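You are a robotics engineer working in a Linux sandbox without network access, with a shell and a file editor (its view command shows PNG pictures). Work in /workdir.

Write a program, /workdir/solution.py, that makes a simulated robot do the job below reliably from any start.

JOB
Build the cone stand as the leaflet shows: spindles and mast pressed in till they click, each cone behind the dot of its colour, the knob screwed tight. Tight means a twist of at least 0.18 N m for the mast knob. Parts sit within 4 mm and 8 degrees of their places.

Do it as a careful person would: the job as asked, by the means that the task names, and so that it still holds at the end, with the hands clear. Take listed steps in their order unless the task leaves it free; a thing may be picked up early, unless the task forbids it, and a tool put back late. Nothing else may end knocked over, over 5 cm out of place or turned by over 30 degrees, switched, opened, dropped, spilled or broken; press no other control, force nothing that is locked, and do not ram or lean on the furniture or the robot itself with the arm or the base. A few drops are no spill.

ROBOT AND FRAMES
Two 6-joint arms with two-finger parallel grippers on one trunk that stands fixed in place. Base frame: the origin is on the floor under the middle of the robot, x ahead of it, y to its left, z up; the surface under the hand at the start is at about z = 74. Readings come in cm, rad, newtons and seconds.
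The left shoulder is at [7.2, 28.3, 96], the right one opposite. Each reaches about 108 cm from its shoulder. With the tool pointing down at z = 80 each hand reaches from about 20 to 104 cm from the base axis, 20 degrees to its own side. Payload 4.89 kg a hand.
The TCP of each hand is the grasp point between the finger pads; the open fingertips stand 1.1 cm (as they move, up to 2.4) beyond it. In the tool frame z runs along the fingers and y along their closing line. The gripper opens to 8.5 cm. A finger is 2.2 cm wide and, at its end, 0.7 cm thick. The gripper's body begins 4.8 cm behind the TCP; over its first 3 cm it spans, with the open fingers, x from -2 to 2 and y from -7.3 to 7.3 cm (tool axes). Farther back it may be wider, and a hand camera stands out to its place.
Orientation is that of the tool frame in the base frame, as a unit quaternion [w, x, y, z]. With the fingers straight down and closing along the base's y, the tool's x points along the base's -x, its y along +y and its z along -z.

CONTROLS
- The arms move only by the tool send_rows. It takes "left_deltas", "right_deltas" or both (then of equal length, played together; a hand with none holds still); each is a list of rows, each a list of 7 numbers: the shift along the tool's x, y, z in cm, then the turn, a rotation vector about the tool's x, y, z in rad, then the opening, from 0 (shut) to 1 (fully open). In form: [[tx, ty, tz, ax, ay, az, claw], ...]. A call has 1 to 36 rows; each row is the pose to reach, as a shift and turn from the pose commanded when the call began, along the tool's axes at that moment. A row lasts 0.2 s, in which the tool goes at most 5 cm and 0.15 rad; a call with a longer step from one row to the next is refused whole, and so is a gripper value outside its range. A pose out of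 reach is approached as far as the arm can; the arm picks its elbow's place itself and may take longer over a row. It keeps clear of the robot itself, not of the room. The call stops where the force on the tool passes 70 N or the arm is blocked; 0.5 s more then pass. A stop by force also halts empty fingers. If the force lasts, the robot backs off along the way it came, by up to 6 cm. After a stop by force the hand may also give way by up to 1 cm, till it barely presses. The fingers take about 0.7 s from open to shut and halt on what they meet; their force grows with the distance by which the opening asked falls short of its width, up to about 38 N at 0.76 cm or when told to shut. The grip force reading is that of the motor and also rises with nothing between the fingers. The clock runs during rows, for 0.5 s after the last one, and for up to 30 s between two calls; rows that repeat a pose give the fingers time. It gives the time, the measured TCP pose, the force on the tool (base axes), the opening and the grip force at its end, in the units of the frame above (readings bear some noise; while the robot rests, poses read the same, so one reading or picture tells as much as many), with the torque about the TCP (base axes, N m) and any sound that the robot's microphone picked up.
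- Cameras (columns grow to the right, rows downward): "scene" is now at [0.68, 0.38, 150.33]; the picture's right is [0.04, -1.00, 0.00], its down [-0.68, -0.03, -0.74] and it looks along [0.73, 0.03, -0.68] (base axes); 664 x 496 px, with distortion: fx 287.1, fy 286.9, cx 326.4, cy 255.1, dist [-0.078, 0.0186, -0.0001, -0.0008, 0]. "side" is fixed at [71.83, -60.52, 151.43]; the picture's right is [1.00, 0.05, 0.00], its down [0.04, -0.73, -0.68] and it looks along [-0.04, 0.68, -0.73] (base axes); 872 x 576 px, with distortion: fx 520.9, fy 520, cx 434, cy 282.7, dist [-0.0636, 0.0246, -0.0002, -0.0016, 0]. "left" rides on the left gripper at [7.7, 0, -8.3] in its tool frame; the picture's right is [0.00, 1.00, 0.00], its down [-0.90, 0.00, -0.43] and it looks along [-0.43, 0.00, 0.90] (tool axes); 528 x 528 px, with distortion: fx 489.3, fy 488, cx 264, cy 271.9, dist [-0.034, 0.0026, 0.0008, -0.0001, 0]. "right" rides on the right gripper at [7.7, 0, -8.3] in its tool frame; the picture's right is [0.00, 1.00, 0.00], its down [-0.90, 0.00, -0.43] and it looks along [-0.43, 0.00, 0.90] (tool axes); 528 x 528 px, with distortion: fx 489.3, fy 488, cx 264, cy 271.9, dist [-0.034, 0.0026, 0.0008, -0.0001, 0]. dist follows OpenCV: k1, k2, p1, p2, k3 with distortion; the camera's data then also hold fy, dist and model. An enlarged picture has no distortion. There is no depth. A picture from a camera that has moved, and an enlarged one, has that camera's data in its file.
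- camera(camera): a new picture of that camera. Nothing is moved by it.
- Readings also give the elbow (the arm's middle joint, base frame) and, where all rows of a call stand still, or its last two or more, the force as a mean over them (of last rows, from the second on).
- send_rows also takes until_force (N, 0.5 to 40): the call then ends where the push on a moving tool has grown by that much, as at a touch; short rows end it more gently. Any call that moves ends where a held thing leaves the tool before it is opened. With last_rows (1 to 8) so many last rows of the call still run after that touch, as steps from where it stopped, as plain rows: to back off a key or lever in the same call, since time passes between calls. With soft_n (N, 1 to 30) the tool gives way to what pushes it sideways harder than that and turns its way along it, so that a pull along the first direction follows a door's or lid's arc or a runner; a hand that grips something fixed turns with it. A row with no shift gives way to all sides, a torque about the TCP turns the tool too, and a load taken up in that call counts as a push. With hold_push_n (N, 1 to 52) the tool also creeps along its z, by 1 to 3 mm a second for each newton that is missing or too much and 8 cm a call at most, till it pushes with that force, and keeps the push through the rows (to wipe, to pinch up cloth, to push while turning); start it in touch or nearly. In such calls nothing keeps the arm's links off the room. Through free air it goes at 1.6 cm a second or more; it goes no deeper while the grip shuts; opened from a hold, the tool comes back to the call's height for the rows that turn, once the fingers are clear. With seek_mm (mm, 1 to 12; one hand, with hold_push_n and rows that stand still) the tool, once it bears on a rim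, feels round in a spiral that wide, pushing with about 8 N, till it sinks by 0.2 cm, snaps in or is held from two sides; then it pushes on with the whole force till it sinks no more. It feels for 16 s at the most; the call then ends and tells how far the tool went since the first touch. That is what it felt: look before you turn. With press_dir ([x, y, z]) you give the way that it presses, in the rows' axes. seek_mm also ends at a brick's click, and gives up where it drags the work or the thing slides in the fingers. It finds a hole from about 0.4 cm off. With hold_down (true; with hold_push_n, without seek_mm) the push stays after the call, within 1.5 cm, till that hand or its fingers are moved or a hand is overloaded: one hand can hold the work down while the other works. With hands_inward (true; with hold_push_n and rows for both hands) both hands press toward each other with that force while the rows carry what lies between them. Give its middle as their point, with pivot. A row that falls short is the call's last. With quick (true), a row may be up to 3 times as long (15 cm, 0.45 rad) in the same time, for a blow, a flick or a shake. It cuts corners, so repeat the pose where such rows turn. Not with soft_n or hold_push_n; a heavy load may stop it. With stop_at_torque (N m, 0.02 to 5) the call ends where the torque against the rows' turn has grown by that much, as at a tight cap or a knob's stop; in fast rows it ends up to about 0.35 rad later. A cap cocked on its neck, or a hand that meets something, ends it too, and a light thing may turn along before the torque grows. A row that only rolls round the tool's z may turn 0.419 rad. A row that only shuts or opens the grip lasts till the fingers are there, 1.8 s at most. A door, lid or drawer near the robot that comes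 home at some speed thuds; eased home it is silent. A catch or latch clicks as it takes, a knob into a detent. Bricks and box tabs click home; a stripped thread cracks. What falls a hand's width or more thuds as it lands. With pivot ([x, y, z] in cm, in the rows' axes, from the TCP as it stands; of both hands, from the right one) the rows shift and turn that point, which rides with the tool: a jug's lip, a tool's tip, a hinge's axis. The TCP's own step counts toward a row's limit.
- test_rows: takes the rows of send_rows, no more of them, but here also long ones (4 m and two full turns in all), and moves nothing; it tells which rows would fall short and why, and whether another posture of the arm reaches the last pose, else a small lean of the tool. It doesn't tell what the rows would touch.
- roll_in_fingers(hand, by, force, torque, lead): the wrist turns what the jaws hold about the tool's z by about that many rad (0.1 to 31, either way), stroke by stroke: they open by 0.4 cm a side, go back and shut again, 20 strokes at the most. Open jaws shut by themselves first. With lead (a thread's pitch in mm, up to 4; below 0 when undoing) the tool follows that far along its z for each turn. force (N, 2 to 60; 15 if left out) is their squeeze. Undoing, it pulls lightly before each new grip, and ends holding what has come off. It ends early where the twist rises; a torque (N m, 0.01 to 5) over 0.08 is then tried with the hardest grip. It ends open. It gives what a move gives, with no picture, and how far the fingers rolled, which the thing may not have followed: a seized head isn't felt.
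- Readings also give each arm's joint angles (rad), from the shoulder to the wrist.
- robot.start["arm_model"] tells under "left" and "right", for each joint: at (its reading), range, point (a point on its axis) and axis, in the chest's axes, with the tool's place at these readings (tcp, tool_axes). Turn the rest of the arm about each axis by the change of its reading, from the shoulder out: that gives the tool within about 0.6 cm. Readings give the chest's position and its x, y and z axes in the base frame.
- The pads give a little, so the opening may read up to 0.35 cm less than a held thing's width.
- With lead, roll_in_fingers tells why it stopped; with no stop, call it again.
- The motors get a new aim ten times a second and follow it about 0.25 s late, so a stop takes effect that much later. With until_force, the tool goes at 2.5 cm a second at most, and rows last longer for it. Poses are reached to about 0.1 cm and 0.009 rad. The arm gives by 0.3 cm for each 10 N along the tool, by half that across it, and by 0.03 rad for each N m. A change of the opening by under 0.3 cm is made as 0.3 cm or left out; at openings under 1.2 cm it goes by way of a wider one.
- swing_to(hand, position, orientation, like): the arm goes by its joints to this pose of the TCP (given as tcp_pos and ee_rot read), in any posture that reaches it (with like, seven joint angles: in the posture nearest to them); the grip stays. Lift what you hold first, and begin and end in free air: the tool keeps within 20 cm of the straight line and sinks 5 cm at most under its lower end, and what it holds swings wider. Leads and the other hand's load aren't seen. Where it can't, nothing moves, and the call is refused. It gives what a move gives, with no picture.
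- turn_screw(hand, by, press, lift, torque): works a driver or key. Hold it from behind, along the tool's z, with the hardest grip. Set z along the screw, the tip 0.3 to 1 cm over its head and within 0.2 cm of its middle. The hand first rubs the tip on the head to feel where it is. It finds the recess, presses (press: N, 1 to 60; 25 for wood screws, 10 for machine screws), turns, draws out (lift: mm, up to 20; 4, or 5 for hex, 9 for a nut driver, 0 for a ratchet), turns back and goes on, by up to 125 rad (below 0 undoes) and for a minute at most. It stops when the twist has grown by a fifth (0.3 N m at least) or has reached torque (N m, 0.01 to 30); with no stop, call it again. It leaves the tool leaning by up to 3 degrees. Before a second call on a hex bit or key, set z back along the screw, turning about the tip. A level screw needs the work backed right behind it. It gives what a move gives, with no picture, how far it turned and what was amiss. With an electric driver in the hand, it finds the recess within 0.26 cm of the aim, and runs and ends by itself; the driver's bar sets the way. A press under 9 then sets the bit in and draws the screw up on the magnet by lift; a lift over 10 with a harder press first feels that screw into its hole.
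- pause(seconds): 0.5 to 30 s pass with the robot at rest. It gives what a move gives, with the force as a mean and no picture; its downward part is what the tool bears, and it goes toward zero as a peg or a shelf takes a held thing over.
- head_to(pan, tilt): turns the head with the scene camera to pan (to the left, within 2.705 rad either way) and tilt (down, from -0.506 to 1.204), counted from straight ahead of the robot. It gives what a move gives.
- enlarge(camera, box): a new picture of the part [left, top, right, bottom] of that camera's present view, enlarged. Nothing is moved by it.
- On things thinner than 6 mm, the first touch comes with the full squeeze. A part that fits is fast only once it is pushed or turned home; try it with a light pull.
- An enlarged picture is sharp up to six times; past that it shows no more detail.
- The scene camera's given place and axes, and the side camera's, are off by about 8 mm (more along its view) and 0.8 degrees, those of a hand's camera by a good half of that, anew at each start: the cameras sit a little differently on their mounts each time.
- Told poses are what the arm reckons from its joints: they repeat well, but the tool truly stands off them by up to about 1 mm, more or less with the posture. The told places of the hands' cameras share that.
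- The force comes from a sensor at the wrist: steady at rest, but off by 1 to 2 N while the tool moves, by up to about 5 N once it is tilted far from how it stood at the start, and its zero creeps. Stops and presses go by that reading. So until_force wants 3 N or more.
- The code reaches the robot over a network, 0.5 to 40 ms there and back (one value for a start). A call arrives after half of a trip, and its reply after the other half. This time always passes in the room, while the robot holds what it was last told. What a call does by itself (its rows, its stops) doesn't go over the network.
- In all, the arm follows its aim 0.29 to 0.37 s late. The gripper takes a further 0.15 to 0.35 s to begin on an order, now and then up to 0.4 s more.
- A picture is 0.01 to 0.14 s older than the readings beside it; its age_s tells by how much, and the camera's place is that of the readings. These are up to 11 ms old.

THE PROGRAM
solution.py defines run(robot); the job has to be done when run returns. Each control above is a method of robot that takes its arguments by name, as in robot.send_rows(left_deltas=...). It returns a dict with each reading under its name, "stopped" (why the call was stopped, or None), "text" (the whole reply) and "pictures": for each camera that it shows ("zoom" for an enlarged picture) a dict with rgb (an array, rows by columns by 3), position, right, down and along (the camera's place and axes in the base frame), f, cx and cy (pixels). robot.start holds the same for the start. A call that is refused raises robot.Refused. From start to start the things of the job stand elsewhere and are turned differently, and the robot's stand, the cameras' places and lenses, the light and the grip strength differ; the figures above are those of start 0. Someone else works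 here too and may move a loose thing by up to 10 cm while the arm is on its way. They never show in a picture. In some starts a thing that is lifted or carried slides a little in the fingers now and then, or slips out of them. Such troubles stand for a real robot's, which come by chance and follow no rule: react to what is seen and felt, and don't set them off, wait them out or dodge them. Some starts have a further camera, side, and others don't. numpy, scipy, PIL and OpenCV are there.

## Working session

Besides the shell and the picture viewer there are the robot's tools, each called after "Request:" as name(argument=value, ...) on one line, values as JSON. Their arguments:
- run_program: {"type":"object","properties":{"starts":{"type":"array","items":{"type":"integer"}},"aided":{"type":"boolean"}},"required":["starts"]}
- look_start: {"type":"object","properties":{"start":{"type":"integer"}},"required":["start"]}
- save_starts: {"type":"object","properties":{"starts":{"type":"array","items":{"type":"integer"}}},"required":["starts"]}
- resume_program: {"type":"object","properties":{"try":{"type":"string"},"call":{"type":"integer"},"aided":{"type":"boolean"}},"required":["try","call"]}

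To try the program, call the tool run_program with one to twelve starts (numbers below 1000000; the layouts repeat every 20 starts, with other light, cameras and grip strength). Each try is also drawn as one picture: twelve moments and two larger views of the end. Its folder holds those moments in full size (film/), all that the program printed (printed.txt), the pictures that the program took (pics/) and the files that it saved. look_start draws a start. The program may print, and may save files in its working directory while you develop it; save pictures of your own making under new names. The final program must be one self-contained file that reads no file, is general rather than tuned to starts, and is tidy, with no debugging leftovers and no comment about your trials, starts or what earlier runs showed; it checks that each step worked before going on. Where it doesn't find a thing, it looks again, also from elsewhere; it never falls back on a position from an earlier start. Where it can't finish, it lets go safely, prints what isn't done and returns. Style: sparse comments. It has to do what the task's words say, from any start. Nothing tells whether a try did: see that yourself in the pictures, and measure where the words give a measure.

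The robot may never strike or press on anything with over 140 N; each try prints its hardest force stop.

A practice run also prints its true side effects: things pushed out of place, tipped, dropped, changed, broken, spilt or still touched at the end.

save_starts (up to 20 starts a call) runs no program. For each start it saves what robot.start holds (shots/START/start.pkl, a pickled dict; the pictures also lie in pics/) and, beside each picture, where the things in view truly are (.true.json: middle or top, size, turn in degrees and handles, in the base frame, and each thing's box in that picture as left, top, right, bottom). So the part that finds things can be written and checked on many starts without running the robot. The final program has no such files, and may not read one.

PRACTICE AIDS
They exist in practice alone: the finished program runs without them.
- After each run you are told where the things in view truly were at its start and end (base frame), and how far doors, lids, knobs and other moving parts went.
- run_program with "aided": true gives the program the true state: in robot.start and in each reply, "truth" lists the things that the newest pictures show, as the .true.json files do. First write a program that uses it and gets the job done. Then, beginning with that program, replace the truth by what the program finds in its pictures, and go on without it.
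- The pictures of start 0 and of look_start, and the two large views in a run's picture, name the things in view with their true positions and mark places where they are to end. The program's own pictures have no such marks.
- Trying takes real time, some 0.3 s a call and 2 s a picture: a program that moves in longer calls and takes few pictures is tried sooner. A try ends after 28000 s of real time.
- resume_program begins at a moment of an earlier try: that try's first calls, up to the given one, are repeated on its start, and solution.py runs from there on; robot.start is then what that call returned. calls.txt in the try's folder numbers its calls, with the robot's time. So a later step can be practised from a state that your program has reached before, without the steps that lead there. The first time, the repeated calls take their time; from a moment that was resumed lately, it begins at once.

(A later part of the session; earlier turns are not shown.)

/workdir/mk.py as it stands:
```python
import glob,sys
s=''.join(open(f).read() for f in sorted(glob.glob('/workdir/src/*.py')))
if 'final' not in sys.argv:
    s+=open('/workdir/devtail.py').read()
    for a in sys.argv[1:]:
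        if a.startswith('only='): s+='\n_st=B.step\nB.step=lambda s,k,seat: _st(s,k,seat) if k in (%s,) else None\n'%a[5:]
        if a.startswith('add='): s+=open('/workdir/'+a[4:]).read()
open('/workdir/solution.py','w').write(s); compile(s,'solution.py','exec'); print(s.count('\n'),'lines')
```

View /workdir/v/a.png

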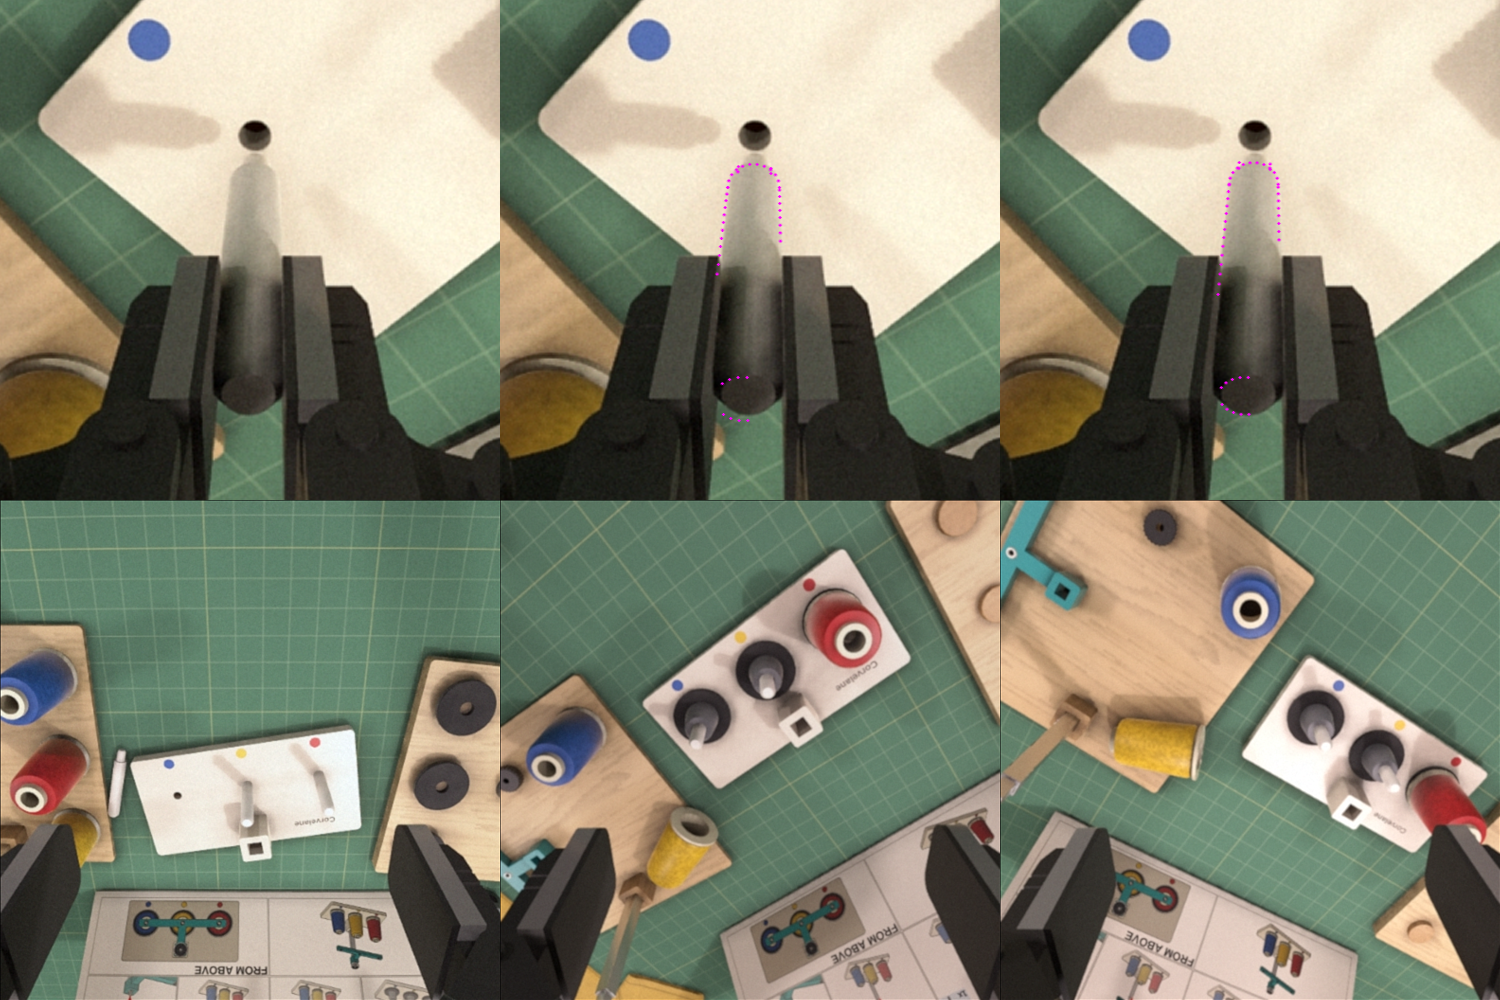

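```bash
cd /workdir && ls && wc -l src/*.py devtail.py dev.py mk.py && cat src/a_geometry.py src/b_shapes.py
```

```text
cal
dev.py
devtail.py
ed.py
lib0.py
lib1.py
mk.py
mont.py
pics
runs
shots
solution.py
src
start0
t_cal.py
t_calf.py
t_close.py
t_col.py
t_dims.py
t_find.py
t_fp.py
t_hand.py
t_ly.py
t_map.py
t_mast.py
t_mast2.py
t_pad.py
t_plan.py
t_search.py
t_why.py
t_x.py
v
x_pop.py
   99 src/a_geometry.py
  235 src/b_shapes.py
  222 src/c_vision.py
  150 src/d_hand.py
  101 src/e_table.py
  546 src/f_builder.py
   61 devtail.py
   86 dev.py
    8 mk.py
 1508 total
"""Builds the cone stand as its leaflet shows. Lengths are in cm, angles in rad."""
import contextlib
import functools
import itertools
import re

import cv2
import numpy as np
from scipy import ndimage
from scipy.optimize import least_squares
from scipy.spatial.transform import Rotation

UP = np.array([0., 0., 1.])
FLAT = np.array([1., 1., 0.])
DOWN = np.diag([-1., 1., -1.])


class Trouble(Exception):
    """A step went wrong and may be tried again."""


class BaseMoved(Trouble):
    pass


class GiveUp(Trouble):
    pass


def turn(vector):
    return Rotation.from_rotvec(vector).as_matrix()


def rotvec(matrix):
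    return Rotation.from_matrix(matrix).as_rotvec()


def spin(angle):
    return turn([0, 0, angle])


def pitch(angle):
    return turn([0, angle, 0])


def norm(vectors):
    return np.linalg.norm(vectors, axis=-1)


def unit(vectors):
    return vectors / (norm(vectors)[..., None] + 1e-12)


def wrap(angle):
    return (angle + np.pi) % (2 * np.pi) - np.pi


def swing(start, end):
    """The shortest rotation vector between two directions."""
    axis = np.cross(start, end)
    return unit(axis) * np.arctan2(norm(axis), start @ end)


def angle_between(first, second):
    return np.arccos(np.clip(first @ second, -1, 1))


class Pose:
    def __init__(self, p=(0, 0, 0), R=np.eye(3)):
        self.p, self.R = np.array(p, float), R

    def __matmul__(self, other):
        return Pose(self.place(other.p), self.R @ other.R)

    @property
    def axis(self):
        return self.R[:, 2]

    def inverse(self):
        return Pose(-self.p @ self.R, self.R.T)

    def place(self, points):
        return np.asarray(points) @ self.R.T + self.p

    def local(self, points):
        return (points - self.p) @ self.R

    def shifted(self, shift):
        return Pose(self.p + shift, self.R)

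    def raised(self, height):
        return self.shifted(height * UP)

    def at_height(self, z):
        return self.raised(z - self.p[2])


def turns(count):
    return [Pose(R=spin(2 * np.pi * k / count)) for k in range(count)]


# Shapes. Each part's origin is the middle of its foot, with z along its axis.

def circle(radius, z, count):
    angle = (np.arange(count) + 0.5) * 2 * np.pi / count
    return np.c_[radius * np.cos(angle), radius * np.sin(angle), np.full(count, z)]


def line(start, end, spacing):
    count = int(np.clip(norm(end - start) / spacing, 3, 20))
    share = (np.arange(count) + 0.5) / count
    return start + share[:, None] * (end - start), np.tile(unit(end - start), (count, 1))


class Drum:
    """An upright frustum; with no height, a circle drawn on a face."""

    def __init__(self, low, high, radius, top_radius=None, at=(0, 0), rims=(0, 1)):
        self.z, self.r, self.at = (low, high), (radius, top_radius or radius), np.r_[at, 0.]
        self.solid = high > low
        self.rims = rims if self.solid else (0,)

    def gap(self, points):
        z = points[..., 2]
        out = np.hypot(points[..., 0] - self.at[0], points[..., 1] - self.at[1])
        return np.maximum(out - np.interp(z, self.z, self.r), np.maximum(self.z[0] - z, z - self.z[1]))

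    def edges(self, eye):
        for k in self.rims:
            rim = circle(self.r[k], self.z[k], int(16 + 10 * self.r[k]))
            yield rim + self.at, unit(np.cross(UP, rim))
        x, y, z = eye - self.at
        if self.z[1] - self.z[0] > 0.5:
            slope = np.diff(self.r)[0] / np.diff(self.z)[0]
            cosine = (self.r[0] + slope * (z - self.z[0])) / max(np.hypot(x, y), 1e-6)
            for side in (-1, 1) if abs(cosine) < 1 else ():
                out = spin(np.arctan2(y, x) + side * np.arccos(cosine))[:, 0]
                yield line(*(self.at + r * out + h * UP for h, r in zip(self.z, self.r)), 0.3)

    def skin(self, spacing):
        rings = [(r, self.z[1]) for r in np.arange(0, self.r[1], spacing)]
        rings += np.linspace(*zip(self.r, self.z), int(np.diff(self.z)[0] / spacing) + 2).tolist()
        return np.vstack([circle(r, z, int(7 * r / spacing) + 1) for r, z in rings]) + self.at

    def probes(self, margin):
        heights = np.interp([0.2, 0.5, 0.8], [0, 1], self.z)
        radii = np.interp(heights, self.z, self.r)
        radii = radii + margin if margin else radii * 0.6
        return np.vstack([circle(r, z, 6) for r, z in zip(radii, heights)]) + self.at


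class Block:
    """An upright box; with no height, a rectangle drawn on a face."""

    def __init__(self, low, high, length, width=None, at=(0, 0), buried=False):
        self.half = np.array([length, width or length, high - low]) / 2
        self.middle = np.r_[at, (low + high) / 2]
        self.solid, self.buried = high > low, buried

    def gap(self, points):
        out = np.abs(points - self.middle) - self.half
        return np.maximum(np.maximum(out[..., 0], out[..., 1]), out[..., 2])

    def edges(self, eye):
        corners = np.unique(list(itertools.product(*zip(-self.half, self.half))), axis=0)
        for start, end in itertools.combinations(corners, 2):
            if np.count_nonzero(start - end) == 1 and norm(start - end) > 0.5 and not (self.buried and end[2] < 0):
                yield line(self.middle + start, self.middle + end, 0.35)

    def skin(self, spacing):
        axes = [np.linspace(-h, h, int(2 * h / spacing) + 2) for h in self.half]
        points = np.stack(np.meshgrid(*axes), -1).reshape(-1, 3) + self.middle
        return points[self.gap(points) > -1e-6]

    def probes(self, margin):
        shares = np.array([s for s in itertools.product((-1, -0.4, 0.4, 1), (-1, 1), (-0.4, 0.6))])
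        shares[:, 1] *= 1 if margin else np.sign(shares[:, 0] ** 2 - 0.5) * 0.3 + 0.7
        sideways = np.array([1, 1, 0])
        return self.middle + shares * (self.half + sideways * (margin or -0.3 * np.sqrt(self.half.min())))


class Shape:
    """A union of drums and blocks; the first is the body that has the colour."""

    def __init__(self, *pieces, colour=None, spacing=0.3):
        self.pieces, self.colour = pieces, colour
        self.solids = [piece for piece in pieces if piece.solid]
        self.skin = np.vstack([piece.skin(spacing) for piece in self.solids])
        self.bounds = self.skin.min(0), self.skin.max(0)
        self.middle = np.mean(self.bounds, 0)
        self.radius = norm(self.skin - self.middle).max() + 0.1

    def edges(self, eye):
        return [np.vstack(column) for column in zip(*(e for piece in self.pieces for e in piece.edges(eye)))]

    def contains(self, points, margin):
        inside = np.ones(points.shape[:-1], bool)
        for k in range(3):
            inside &= np.abs(points[..., k] - self.middle[k]) < self.bounds[1][k] - self.middle[k] + margin
        inside[inside] = np.min([piece.gap(points[inside]) for piece in self.solids], 0) < margin
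        return inside


class Group:
    """Shapes fixed to one another."""

    def __init__(self, members):
        self.members = members
        skin = np.vstack([pose.place(shape.skin) for shape, pose in members])
        self.middle = (skin.min(0) + skin.max(0)) / 2
        self.radius = norm(skin - self.middle).max()

    def edges(self, eye):
        found = [(pose, *shape.edges(pose.local(eye))) for shape, pose in self.members]
        return np.vstack([pose.place(p) for pose, p, _ in found]), np.vstack([t @ pose.R.T for pose, _, t in found])

    def contains(self, points, margin):
        return np.any([shape.contains(pose.local(points), margin) for shape, pose in self.members], 0)


class Squeezed:
    """A soft shape, scaled along its axes."""

    def __init__(self, shape, scale):
        self.shape, self.scale, self.middle, self.radius = shape, np.array(scale), shape.middle, shape.radius

    def edges(self, eye):
        return [vectors * self.scale for vectors in self.shape.edges(eye / self.scale)]

    def contains(self, points, margin):
        return self.shape.contains(points / self.scale, margin)


PLATE, SOCKET_TOP, SHOULDER = 1.6, 5.6, 15.0
HOLES = [(u, -1.4) for u in (-7.5, 0, 7.5)]
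DOTS = [(u, -5.2) for u in (-7.5, 0, 7.5)]
SOCKET = (0, 3.9)
CONE_COLOURS = 'red', 'yellow', 'blue'

BASE = Shape(Block(0, PLATE, 23, 12), Block(PLATE, SOCKET_TOP, 3, at=SOCKET),
             Block(SOCKET_TOP, SOCKET_TOP, 1.45, at=SOCKET),
             *(Drum(PLATE, PLATE, 0.43, at=hole) for hole in HOLES),
             *(Drum(PLATE, PLATE, 0.55, at=dot) for dot in DOTS), colour='white')
BASE_MARKS = np.array([(*mark, PLATE) for mark in HOLES + DOTS] + [(*SOCKET, SOCKET_TOP)])


class Kind:
    """A kind of part. Heights count from its foot.

    grip: the height at which it is held, and how far behind the fingertips that point lies
    play: how much higher it may be held
    entry: how far above its seat it meets what it goes onto or into
    sides: in how many turns about its axis it is alike; twists: the turns at which the fingers fit on it
    rests: the other ways it can lie, as the tilt of its axis and the height of its foot"""

    def __init__(self, name, shape, width, grip, play, entry, sides=24, twists=(0,), rests=(), squeeze=0., clicks=False):
        self.name, self.shape, self.width, self.grip, self.play = name, shape, width, grip, play
        self.entry, self.sides, self.rests, self.squeeze, self.clicks = entry, sides, rests, squeeze, clicks
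        self.twists, self.alike, self.opening = twists, turns(sides), width + 1.7

    def stances(self, z, fallen):
        """Lists of the poses in which it can stand, or lie, at height z."""
        many = turns(int(14 * self.shape.radius) + 8)
        if not fallen:
            return [[Pose(z * UP, turned.R) for turned in {1: many, 4: turns(12)[:3]}.get(self.sides, turns(1))]]
        return [[turned @ Pose((z + height) * UP, pitch(tilt)) for turned in (many if tilt < 3 else turns(1))]
                for tilt, height in self.rests]


SPINDLE = Kind('spindle', Shape(Drum(1.2, 7.75, 0.6, rims=(0,)), Drum(7.75, 8.2, 0.6, 0.42, rims=(1,)),
                                Drum(0, 1.2, 0.4, rims=()), colour='white'),
               width=1.2, grip=(6.7, 1.0), play=0.9, entry=1.2, rests=[(np.pi / 2, 0.6)], clicks=True)
PAD = Kind('felt pad', Shape(Drum(0, 0.6, 2.8, 2.77), Drum(0.6, 0.6, 0.66), colour='black'),
           width=5.4, grip=(0.3, 0.45), play=0.35, entry=7.0, squeeze=5.25)
SQUEEZED_PAD = Squeezed(PAD.shape, [0.99, 0.955, 1])
HOLDER = Kind('cone holder', Shape(Drum(0, 2.8, 1.55, 1.28, rims=(0,)), Drum(2.8, 3.1, 1.28, 1.15, rims=(1,)),
                                   Drum(3.1, 3.1, 0.655), Drum(0, 0, 0.655), colour='grey'),
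              width=2.95, grip=(1.5, 0.8), play=0.6, entry=6.4, rests=[(1.667, 1.54), (np.pi, 3.1)])
CONES = {colour: Kind(f'{colour} cone',
                      Shape(Drum(0.35, 7.55, 2.6, 2.2, rims=(0,)), Drum(7.55, 7.85, 2.2, 2.05, rims=(1,)),
                            Drum(0, 0.35, 2.68, rims=(0,)), Drum(7.85, 8.5, 1.25, rims=(1,)), Drum(8.5, 8.5, 0.82),
                            colour=colour),
                      width=4.75, grip=(6.6, 1.0), play=0.6, entry=6.4, rests=[(1.635, 2.7)])
         for colour in CONE_COLOURS}
MAST = Kind('mast', Shape(Block(0, SHOULDER, 1.38, buried=True), Block(SHOULDER, 17.05, 0.98),
                          Drum(17.05, 17.9, 0.28, rims=()), Drum(17.9, 18.1, 0.28, 0.21, rims=(1,)), colour='metal'),
            width=1.4, grip=(13.7, 1.0), play=0.9, entry=4.0, sides=4, rests=[(np.pi / 2, 0.7)], clicks=True)
GUIDE = Kind('thread guide', Shape(Block(0, 1.1, 18, 1.6, at=(0, -5.25)), Block(0, 1.1, 1.58, 3.3, at=(0, -2.8)),
                                   Block(0, 2.2, 2.36), Block(2.2, 2.2, 1.06), Block(0, 0, 1.06), colour='teal'),
             width=2.4, grip=(1.3, 0.9), play=0.6, entry=3.1, sides=1, twists=(np.pi / 2, -np.pi / 2))
KNOB = Kind('knob', Shape(Drum(0.45, 1.6, 1.39, 1.37), Drum(0, 0.45, 0.83, rims=(0,)), Drum(1.6, 1.6, 0.335),
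                          Drum(0, 0, 0.335), colour='black'),
            width=2.7, grip=(1.05, 0.5), play=0.4, entry=0.9, rests=[(np.pi / 2, 1.39), (np.pi, 1.6)])
KIT = {**dict.fromkeys(CONES.values(), 1), MAST: 1, PAD: 3, SPINDLE: 3, HOLDER: 3, GUIDE: 1, KNOB: 1}


class Part:
    def __init__(self, kind):
        self.kind, self.shape = kind, kind.shape
        self.pose, self.last_seen = None, None
        self.goal, self.seat = None, None
        self.failed_grips = []

    def lose(self, near):
        self.pose, self.last_seen = None, near

    @property
    def middle(self):
        return self.pose.place(self.shape.middle)

    @property
    def span(self):
        heights = self.pose.place(self.shape.skin)[:, 2]
        return heights.min(), heights.max()


def fingertip(width):
    """How far the fingertips stand beyond the TCP."""
    return 1.1 + 0.91 * (np.sqrt(5.715 ** 2 - (width / 2 - 0.45) ** 2) - 4.27)


@functools.lru_cache(maxsize=64)
def fingers(width, opening):
    """The room that the fingers take on their way between two openings."""
    tip, sweep, pieces = fingertip(width), (opening - width) / 2, []
    for side in -1, 1:
        for low, high, breadth, inner, outer in ((tip - 0.6, tip, 2.2, 0, 0.7), (tip - 4, tip - 0.6, 2.2, 0, 1.45),
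                                                 (-4.8, tip - 3.9, 3.6, 0, 3.1)):
            middle = side * (width + sweep + inner + outer) / 2
            pieces.append(Block(low, high, breadth, outer + sweep - inner, at=(0, middle)))
    return Shape(*pieces, spacing=0.5)


PALM = Shape(Block(-8, -5.3, 4, 14.6), Drum(-16, -8, 4.2), Block(-11.8, -7.7, 17, 4, at=(2.4, 0)), spacing=0.9)
```

```bash
cd /workdir && cat src/c_vision.py src/d_hand.py
```

```text
# Vision

MOUNT = Pose([7.67, 0, -8.26], pitch(np.radians(-25.5)) @ spin(np.pi / 2))
SIGHT = np.r_[0.08, 0.16, 0.28, np.arange(0.45, 70, 0.35)]
PROFILE = np.arange(-14, 14.1, 0.5)
WIDE = 8, 4, 2, 1, 0.8

# Ranges of log(red / green), log(blue / green) and log(brightness), each less that of the mat.
COLOURS = {'mat': ((-0.17, -0.12, -2), (0.14, 0.1, 0.7)),
           'white': ((0.17, 0.03, -0.3), (0.43, 0.25, 3)),
           'grey': ((0.16, 0.06, -3), (0.43, 0.28, 0.6)),
           'black': ((0.18, 0.06, -3), (0.43, 0.28, 0.1)),
           'metal': ((0.12, -0.2, -3), (0.55, 0.25, 3)),
           'red': ((0.65, -0.15, -3), (3, 0.4, 3)),
           'yellow': ((0.2, -3, -3), (0.8, -0.25, 3)),
           'blue': ((-0.5, 0.35, -3), (0.25, 3, 3)),
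           'teal': ((-3, 0.05, -3), (-0.15, 0.33, 3))}


def sample(image, pixels):
    flat = pixels.reshape(-1, pixels.shape[-2], 2).astype(np.float32)
    values = cv2.remap(image, flat, None, cv2.INTER_LINEAR, borderMode=cv2.BORDER_REPLICATE)
    return values.reshape(pixels.shape[:-1] + image.shape[2:])


class View:
    """A hand camera's picture. The mount is the hand's, so a later calibration applies to it too."""

    def __init__(self, hand, picture):
        axes = np.array([picture['right'], picture['down'], picture['along']]).T
        self.hand, self.tool = hand, Pose(hand.pose.p, turn(rotvec(axes @ MOUNT.R.T)))
        self.fingers = fingers(hand.width, hand.width)
        self.focal = np.array([picture['f'], picture['fy']])
        self.centre = np.array([picture['cx'], picture['cy']])
        self.dist = picture['dist']
        self.rgb = cv2.GaussianBlur(picture['rgb'].astype(np.float32), (0, 0), 0.7)
        self.size = np.array(self.rgb.shape[1::-1])
        self.slopes = [cv2.Scharr(self.rgb, -1, *d, scale=1 / 32) for d in ((1, 0), (0, 1))]
        self.grain = max(1.5, 2 * np.median(norm(self.slopes[0])))
        logs = np.log(self.rgb + 12)
        self.tones = np.dstack([logs[..., 0] - logs[..., 1], logs[..., 2] - logs[..., 1], logs.mean(-1)])

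    def past_fingers(self):
        free = np.ones(self.rgb.shape[:2], np.float32)
        for piece in self.fingers.pieces:
            cv2.fillConvexPoly(free, cv2.convexHull(np.int32(self.project(self.tool.place(piece.skin(9))))), 0)
        return free

    def mask(self, colour):
        low, high = self.hand.mat_tone + np.array(COLOURS[colour])
        return cv2.inRange(self.tones, low, high).astype(np.float32) / 255

    def directions(self, blur):
        """Each pixel's edge direction, as the cosine and sine of twice its angle, faded where edges are weak."""
        gx, gy = self.slopes
        xx, yy, xy = (cv2.GaussianBlur((a * b).sum(-1), (0, 0), blur) for a, b in ((gx, gx), (gy, gy), (gx, gy)))
        return np.float32(np.dstack([xx - yy, 2 * xy]) / (xx + yy + 6 * self.grain ** 2)[..., None])

    @property
    def camera(self):
        return self.tool @ self.hand.mount

    def project(self, points, camera=None):
        q = (camera or self.camera).local(points)
        depth = np.maximum(q[..., 2], 0.1)
        x, y = np.clip(q[..., 0] / depth, -2, 2), np.clip(q[..., 1] / depth, -2, 2)
        k1, k2, p1, p2, _ = self.dist
        r = x * x + y * y
        gain = 1 + r * (k1 + k2 * r) + 2 * (p1 * y + p2 * x)
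        return np.stack([x * gain + p2 * r, y * gain + p1 * r], -1) * self.focal + self.centre

    def framed(self, pixels):
        inside = (pixels > 3) & (pixels < self.size - 4)
        return inside[..., 0] & inside[..., 1]

    def hidden(self, points, bodies, margin):
        sight = unit(self.camera.p - points)
        covered = np.zeros(len(points), bool)
        for shape, pose in bodies:
            offset = pose.place(shape.middle) - points
            along = (offset * sight).sum(1)
            near = norm(offset - np.maximum(along, 0)[:, None] * sight) < shape.radius + margin
            if near.any():
                steps = SIGHT[(SIGHT > along[near].min() - shape.radius) & (SIGHT < along[near].max() + shape.radius)]
                rays = pose.local(points[near])[:, None] + steps[:, None] * (sight[near] @ pose.R)[:, None]
                covered[near] |= shape.contains(rays, margin).any(1)
        return covered

    def outline(self, shape, pose, others=None):
        """The visible edge points, their normals in the picture, and the share that nothing else hides."""
        points, tangents = shape.edges(pose.local(self.camera.p))
        points, tangents = pose.place(points), tangents @ pose.R.T
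        own = ~self.hidden(points, [(shape, pose)], -0.02)
        points, tangents = points[own], tangents[own]
        pixels = self.project(points)
        along = (self.project(points + 0.01 * tangents) - pixels) * 100
        keep = self.framed(pixels) & (norm(along) > 2)
        if others is not None:
            keep[keep] = ~self.hidden(points[keep], [(self.fingers, self.tool), *others], 0.08)
        return points[keep], unit(along[keep])[:, ::-1] * [1, -1], keep.mean()

    def peaks(self, pixels, normals):
        """Places and strengths of the picture's edges along each normal."""
        places = pixels[:, None] + PROFILE[:, None] * normals[:, None]
        gx, gy = (sample(slope, places) for slope in self.slopes)
        nx, ny = normals.T[..., None, None]
        across, along = norm(gx * nx + gy * ny), norm(gy * nx - gx * ny)
        before, value, after = across[:, :-4], across[:, 2:-2], across[:, 4:]
        is_peak = (value >= across[:, 1:-3]) & (value > across[:, 3:-1]) & (value > before) & (value > after)
        offset = PROFILE[2:-2] + 0.5 * (after - before) / np.maximum(2 * value - before - after, 1e-3) * is_peak
        strength = value ** 2 / (value ** 2 + self.grain ** 2 + 4 * along[:, 2:-2] ** 2)
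        return offset, is_peak * strength ** 2 * (value / (value.max(1, keepdims=True) + 1e-3)) ** 0.25


class Sighting:
    """A pose, with how well its edges match in the two views that suit it best: all, and in the worst direction."""

    def __init__(self, pose, matches=()):
        self.pose, self.views = pose, len(matches)
        self.match, self.worst = np.mean(sorted(matches)[-2:], 0) if matches else (0, 0)


def by_direction(normals):
    """How much each edge point counts toward each of eight directions in the picture."""
    return (normals @ circle(1, 0, 16)[:8, :2].T) ** 4 + 1e-4


def fit(shape, guess, views, slack, others=(), frame=np.eye(3), pivot=None, widths=(4, 2, 1, 0.8), seen=0.2):
    """Moves the shape till its edges lie on those of the pictures that show at least the share seen of them.

    slack is the expected error of the guess: shifts along, then turns about, the axes of frame."""
    slack = np.array(slack, float)
    pivot = guess.place(shape.middle) if pivot is None else pivot
    state = np.zeros(6)

    def posed(change):
        shift, twist = (change * slack).reshape(2, 3) @ frame.T
        return Pose(pivot + shift, turn(twist)) @ guess.shifted(-pivot)

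    for width in widths:
        pose, nudged, rows = posed(state), [posed(state + d) for d in np.eye(6) * 0.01], {}
        for view in views:
            points, normals, share = view.outline(shape, pose, others)
            if len(points) >= 12 and share >= seen:
                pixels, local = view.project(points), pose.local(points)
                moved = view.project(np.array([other.place(local) for other in nudged]))
                rows[view] = normals, ((moved - pixels) * normals).sum(-1).T * 100, *view.peaks(pixels, normals)
        if not rows:
            return Sighting(guess)
        views = list(rows)
        normals, slopes, offsets, strengths = (np.vstack(column) for column in zip(*rows.values()))
        step = np.zeros(6)
        for _ in range(6):
            pull = strengths * np.exp(-0.5 * ((offsets - (slopes @ step)[:, None]) / width) ** 2)
            total = pull.sum(1) + 1e-9
            weighted = slopes.T * total / (total + 0.15) / max(width, 1.5) ** 2
            target = (pull * offsets).sum(1) / total
            step = np.linalg.solve(weighted @ slopes + np.eye(6), weighted @ target - state)
        state = state + step
    facing = by_direction(normals)
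    cuts = np.cumsum([len(row[0]) for row in rows.values()])[:-1]
    return Sighting(posed(state), [(match.mean(), (match @ weights / weights.sum(0)).min())
                                   for match, weights in zip(np.split(pull.max(1), cuts), np.split(facing, cuts))])


def square_grid(half, step):
    ticks = np.arange(-int(half / step), int(half / step) + 1) * step
    return np.stack(np.meshgrid(ticks, ticks, 0), -1).reshape(-1, 3)


def search(shape, view, stances, centre, radius, count=6):
    """The poses that look most like the shape: one of the stances, its body shifted to within radius of centre."""
    coarse = 2.5 if shape is BASE else 1
    mask = view.mask(shape.colour) * view.past_fingers()
    colour, directions = cv2.GaussianBlur(mask, (0, 0), 1), view.directions(coarse)
    core, halo = (shape.pieces[0].probes(margin) for margin in (0, 0.9))
    stances = [stance.shifted(-stance.place(core.mean(0)) * FLAT) for stance in stances]

    tile = min(radius, 2)
    tiles = square_grid(radius + tile - 0.01, 2 * tile) + centre * FLAT
    middles = tiles + stances[0].place(core.mean(0))
    pixels, scales = view.project(middles), view.focal[0] / norm(middles - view.camera.p)
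    to_colour = sample(cv2.distanceTransform(np.uint8(mask == 0), cv2.DIST_L2, 3), pixels) / scales
    tiles = tiles[(np.abs(pixels / view.size - 0.5) < 0.55).all(1) & (to_colour < 4)]
    spots = tiles[:, None, None] + square_grid(tile, min(0.5 * coarse, 1))[:, None]
    promising = []
    for stance in stances if len(tiles) else ():
        inside, outside = (sample(colour, view.project(spots + stance.place(p))).mean(-1) for p in (core, halo))
        ranks = np.where(inside > 0.45, inside - 0.45 * outside, 0).max(1)
        promising += [(rank, stance.shifted(shift)) for rank, shift in zip(ranks, tiles) if rank > 0]

    hits = []
    for _, pose in sorted(promising, key=lambda item: -item[0])[:150 if shape is BASE else 500]:
        points, normals, share = view.outline(shape, pose)
        if len(points) < 20 or share < 0.4:
            continue
        every = len(points) // 80 + 1
        points, normals = np.vstack([points[::every], pose.place(core)]), normals[::every]
        (nx, ny), weights = normals.T, by_direction(normals)
        shifts = square_grid(tile, max(0.07, 1.5 * coarse * norm(points.mean(0) - view.camera.p) / view.focal[0]))
        pixels = view.project(points)
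        slopes = np.array([view.project(points + axis) - pixels for axis in np.eye(3)]).reshape(3, -1)
        pixels = pixels + (shifts @ slopes).reshape(len(shifts), -1, 2)
        edges = sample(directions, pixels[:, :len(nx)]).reshape(len(shifts), -1)
        agreement = edges * np.c_[nx * nx - ny * ny, 2 * nx * ny].ravel() @ np.repeat(weights / weights.sum(0), 2, 0)
        score = (agreement.mean(1) + agreement.min(1)) / 2 * share * sample(colour, pixels[:, len(nx):]).mean(1)
        hits.append((score.max(), pose.shifted(shifts[score.argmax()])))

    best = []
    for score, pose in sorted(hits, key=lambda item: -item[0]):
        rivals = sum(norm(pose.place(shape.middle) - other.place(shape.middle)) < 1.5 for other in best)
        if score > 0.08 and len(best) < count and rivals < (1 if len(stances) == 1 else 3):
            best.append(pose)
    return best


def tint(shape, pose, view):
    """The share of the shape's body that has its colour."""
    pixels = view.project(pose.place(shape.pieces[0].probes(0)))
    return sample(view.mask(shape.colour), pixels).mean()


# The arms

FULL_OPENING = 8.5
ROLL_LIMIT = 2.8
LINK_SKIN = 6.5 * np.vstack([-UP, circle(0.7, -0.7, 6), circle(1, 0, 8)])


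class Hand:
    def __init__(self, robot, side):
        self.robot, self.side, self.reply = robot, side, robot.start
        self.opening = min(self.width, FULL_OPENING)
        self.mount, self.mat_tone = MOUNT, None
        self.load, self.hold = None, None
        self.sounds = []

        model = robot.start['arm_model'][side]
        joints, tcp = (np.array(model[key]) + robot.start['chest position'] for key in ('point', 'tcp'))
        across = np.array(model['axis'][1]) * np.sign(model['axis'][1][1])
        axis = np.array(model['tool_axes'])[:, 2]
        self.shoulder = joints[0]
        self.links = norm(np.cross(joints[[3, 4]] - joints[[1, 3]], across))
        self.wrist_aside = (joints[5] - joints[0]) @ across
        self.wrist_ahead = (tcp - joints[5]) @ unit(np.cross(axis, across))
        self.tool_length = (tcp - joints[5]) @ axis
        self.home = Pose([42, 50 * np.sign(self.shoulder[1]), self.shoulder[2] + 13], DOWN)

    def read(self, name):
        return np.array(self.reply[f'{self.side}_{name}'], float)

    @property
    def pose(self):
        return Pose(self.read('tcp_pos'), Rotation.from_quat(np.roll(self.read('ee_rot'), -1)).as_matrix())

    @property
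    def width(self):
        return float(self.read('gripper_width'))

    def joints(self, pose):
        """The wrist's three joints for a tool pose, from the tool back, and the arm's heading."""
        wrist = pose.p - self.tool_length * pose.axis
        x, y, _ = wrist - self.shoulder
        heading = np.arctan2(y, x) - np.arcsin(self.wrist_aside / max(np.hypot(x, y), 15))
        across = np.array([-np.sin(heading), np.cos(heading), 0])
        knuckle = wrist - self.wrist_ahead * unit(np.cross(pose.axis, across))
        return wrist, knuckle, knuckle - self.wrist_aside * across, heading

    def spare_reach(self, pose):
        return self.links.sum() - norm(self.joints(pose)[2] - self.shoulder)

    def roll(self, pose):
        wrist, knuckle = self.joints(pose)[:2]
        x, y, _ = (knuckle - wrist) @ pose.R
        return np.arctan2(y, x)

    def within_reach(self, pose, spare=0.5):
        while (lack := spare - self.spare_reach(pose)) > 0:
            pose = pose.shifted(-(lack + 0.05) * unit((pose.p - self.shoulder) * FLAT))
        return pose

    def body(self, pose, jaws):
        """Points on the fingers, the gripper, the wrist and the forearm."""
        wrist, knuckle, end, _ = self.joints(pose)
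        reach, (upper, fore) = end - self.shoulder, self.links
        along = min((upper ** 2 - fore ** 2) / (2 * norm(reach)) + norm(reach) / 2, upper)
        upward = unit(UP - unit(reach) * unit(reach)[2])
        elbow = self.shoulder + along * unit(reach) + np.sqrt(upper ** 2 - along ** 2) * upward
        chain = [(wrist + 5 * pose.axis, wrist, 2), (wrist, knuckle, 4), (knuckle, end, 5), (end, elbow, 12)]
        links = (np.vstack([np.linspace(*link) for link in chain])[:, None] + LINK_SKIN).reshape(-1, 3)
        return np.vstack([pose.place(jaws.skin), pose.place(PALM.skin), links])

    def path(self, start, end):
        """Poses a row apart. The tool turns the way that keeps the wrist within its range."""
        ends = []
        for pose in start, end:
            lean = swing(-UP, pose.axis)
            level, heading = turn(-lean) @ pose.R @ DOWN, self.joints(pose)[3]
            ends.append(np.r_[pose.p, lean, heading + wrap(np.arctan2(level[1, 0], level[0, 0]) - heading)])
        change = ends[1] - ends[0]
        count = int(max(norm(change[:3]) / 3.5, (norm(change[3:6]) + abs(change[6])) / 0.135)) + 1
        states = np.linspace(*ends, count + 1)[1:]
        return [self.within_reach(Pose(s[:3], turn(s[3:6]) @ spin(s[6]) @ DOWN)) for s in states]

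    def send(self, steps, **options):
        """Plays steps, each a shift and a rotation vector in the tool's axes. Tells whether the call was stopped."""
        rows = np.c_[np.array(steps, float), np.full(len(steps), self.opening / FULL_OPENING)]
        try:
            self.reply = self.robot.send_rows(**{f'{self.side}_deltas': rows.tolist()}, **options)
        except self.robot.Refused as refusal:
            raise Trouble(f'a move was refused: {refusal}') from refusal
        for text in self.reply['text'].splitlines():
            if text.startswith('heard'):
                self.sounds += re.findall('snap|click|pop|crack', text)
        return self.reply['stopped'] is not None

    def follow(self, poses, **options):
        back = self.pose.inverse()
        steps = [back @ pose for pose in poses]
        return self.send([np.r_[step.p, rotvec(step.R)] for step in steps], **options)

    def go(self, goal):
        for _ in range(5):
            poses = self.path(self.pose, goal)
            if self.follow(poses[:21] + poses[:21][-1:] * 2):
                raise Trouble(f'the {self.side} hand was stopped: {self.reply["stopped"]}')
            if len(poses) <= 21 and norm(self.pose.p - poses[-1].p) < 0.6:
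                return
        raise Trouble(f'the {self.side} hand does not get where it should')

    def settle(self, goal, point=(0, 0, 0), within=0.08):
        """Goes to goal and corrects till the given point of the tool is where it should be."""
        for _ in range(3):
            error = goal.place(point) - self.pose.place(point)
            if norm(rotvec(goal.R @ self.pose.R.T)) > 0.011 or norm(error) > 1:
                self.go(goal)
            elif norm(error * [1, 1, 0.3]) > within:
                self.follow([self.pose.shifted(error)] * 3)

    def lower(self, z, force=5, gently=0.6):
        """Sinks straight to z, slowly over the last stretch, or till it touches. Gives how far it fell short."""
        pose = self.pose
        drop = pose.p[2] - z
        if drop > 0:
            fast = max(drop - gently, 0)
            depths = np.r_[np.linspace(0, fast, int(np.ceil(fast / 2)) + 1)[1:],
                           np.linspace(fast, drop, int(np.ceil((drop - fast) / 0.15)) + 1)[1:], drop]
            self.follow([pose.raised(-depth) for depth in depths], until_force=force)
        return self.pose.p[2] - z

    def press(self, force, rows=8, **options):
        self.send(np.zeros((rows, 6)), hold_push_n=force, press_dir=(-UP @ self.pose.R).tolist(), **options)

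    def roll_by(self, angle, **options):
        angles = np.linspace(0, angle, int(abs(angle) / 0.41) + 2)
        self.send([(0, 0, 0, 0, 0, a) for a in [*angles[1:], angle]], **options)

    def set_opening(self, opening):
        if opening != self.opening:
            self.opening = opening
            for _ in range(3):
                if not self.send(np.zeros((1, 6))):
                    break

    def look(self):
        view = View(self, self.robot.camera(camera=self.side)['pictures'][self.side])
        green = (view.tones[..., 0] < -0.1) & (view.tones[..., 1] < 0.1)
        if self.mat_tone is None and green.any():
            self.mat_tone = np.median(view.tones[green], 0)
        return view
```

```bash
cd /workdir && cat src/e_table.py
```

```text
# Obstacles and grips

CELL, CORNER, CELLS = 0.25, np.array([20., -85.]), np.array([420, 680])
TRAY_HEIGHT = 1.7
TILTS = 0, 0.15, -0.15, 0.3, -0.3, 0.45, -0.45
STEEP_TILTS = 0.65, -0.65, 0.8, -0.8, 0.95, -0.95, 1.1, -1.1, 1.25, -1.25


def cells(points):
    index = np.clip(np.rint((points[..., :2] - CORNER) / CELL).astype(int), 0, CELLS - 1)
    return index[..., 0], index[..., 1]


def disc(radius):
    return cv2.getStructuringElement(cv2.MORPH_ELLIPSE, (2 * round(radius / CELL) + 1,) * 2)


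class Table:
    """Where the mat is bare, where something flat lies on it, and where the leaflet rises."""

    def __init__(self, views, base):
        self.z = base.p[2]
        self.points = np.dstack([np.moveaxis(np.indices(CELLS), 0, -1) * CELL + CORNER, np.full(CELLS, self.z)])
        seen, mat, white = np.zeros((3, *CELLS))
        for view in views:
            pixels = view.project(self.points)
            shown = view.framed(pixels) & (sample(view.past_fingers(), pixels) > 0.5)
            smooth = cv2.medianBlur(np.uint8(view.mask('mat')), 7)
            seen += shown
            mat += shown & (sample(smooth, pixels) > 0)
            white += shown & (sample(view.mask('white'), pixels) > 0.5)
        covered = cv2.morphologyEx(np.uint8(mat <= 0.15 * seen), cv2.MORPH_CLOSE, disc(0.25))
        self.covered = (covered & cv2.dilate(cv2.morphologyEx(covered, cv2.MORPH_OPEN, disc(2)), disc(1))) > 0

        paper = self.covered & (white > 0.5 * seen) & ~BASE.contains(base.local(self.points), 1.5)
        paper = cv2.morphologyEx(cv2.morphologyEx(np.uint8(paper), cv2.MORPH_OPEN, disc(0.5)), cv2.MORPH_CLOSE, disc(2))
        labels = ndimage.label(paper)[0]
        paper = (labels > 0) & (np.bincount(labels.ravel())[labels] * CELL ** 2 > 120)
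        behind = np.maximum.accumulate(paper, 0).cumsum(0) * CELL
        self.leaflet = np.where(behind > 0, np.minimum(1 + 1.8 * behind, 27), 0)

    def can_bear(self, shape, pose):
        skin = pose.place(shape.skin)
        foot = skin[skin[:, 2].argmin()]
        return -0.6 < foot[2] - self.z < 3.2 and self.leaflet[cells(pose.place(shape.middle))] < 4

    def heights(self, floor=None):
        """Flat things count as high as a tray, unless a part that stands on one shows them to be lower."""
        flat = TRAY_HEIGHT if floor is None or floor < self.z + 0.4 else min(floor - self.z, TRAY_HEIGHT)
        return np.float32(self.z + np.maximum(self.covered * flat, self.leaflet))


class Relief:
    """The height of all that is in the way, widened by a few margins."""
    MARGINS = 0.25, 0.75, 1.5, 2.75

    def __init__(self, heights, bodies):
        for shape, pose in bodies:
            skin = pose.place(shape.skin)
            np.maximum.at(heights, cells(skin), skin[:, 2])
        self.layers = np.dstack([cv2.dilate(heights, disc(margin)) for margin in self.MARGINS])

    def depth(self, points):
        return (self.layers[cells(points)] - points[:, 2:]).max(0)


def grip_pose(kind, twist, tilt):
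    """The tool's pose in the part's frame."""
    R = spin(twist) @ DOWN @ pitch(tilt)
    return Pose(kind.grip[0] * UP - R[:, 2] * (fingertip(kind.width) - kind.grip[1]), R)


def rate(hand, tool, kind, relief, extra_play=0.):
    """The cost of gripping or letting go at this pose, and the lift that keeps the fingers off what is below."""
    lean = angle_between(tool.axis, -UP)
    if lean > 1.3 or abs(tool.R[2, 1]) > 0.3:
        return np.inf, 0
    spare, roll = hand.spare_reach(tool.raised(max(kind.entry, 4) + 1.5)), abs(hand.roll(tool))
    if spare < 0.7 or roll > ROLL_LIMIT - 0.3 * lean:
        return np.inf, 0
    depth = relief.depth(hand.body(tool, fingers(kind.width, kind.opening)))
    lift = max(0, depth[0] + 0.1)
    if lift > kind.play + extra_play:
        return np.inf, 0
    crowding = np.clip(depth[1:] - lift, 0, 0.5) @ [8, 3, 0.8]
    strain = 0.25 * max(0, 3 - spare) + 0.01 * norm(tool.p - hand.shoulder) + 0.15 * roll
    return crowding + 2 * lift + 5 * lean + 20 * abs(tool.R[2, 1]) + strain, lift


def best_release(hand, grip, kind, goals, relief, screwing):
    """The cost of the best of these goals, and its number. Screwing wants an upright tool that is wound back."""
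    costs = []
    for goal in goals:
        tool = goal @ grip
        cost = rate(hand, tool, kind, relief, 0.4)[0]
        if screwing:
            cost += 2 * (ROLL_LIMIT - hand.roll(tool)) if angle_between(tool.axis, -UP) < 0.1 else np.inf
        costs.append(cost)
    return min(costs), int(np.argmin(costs))
```

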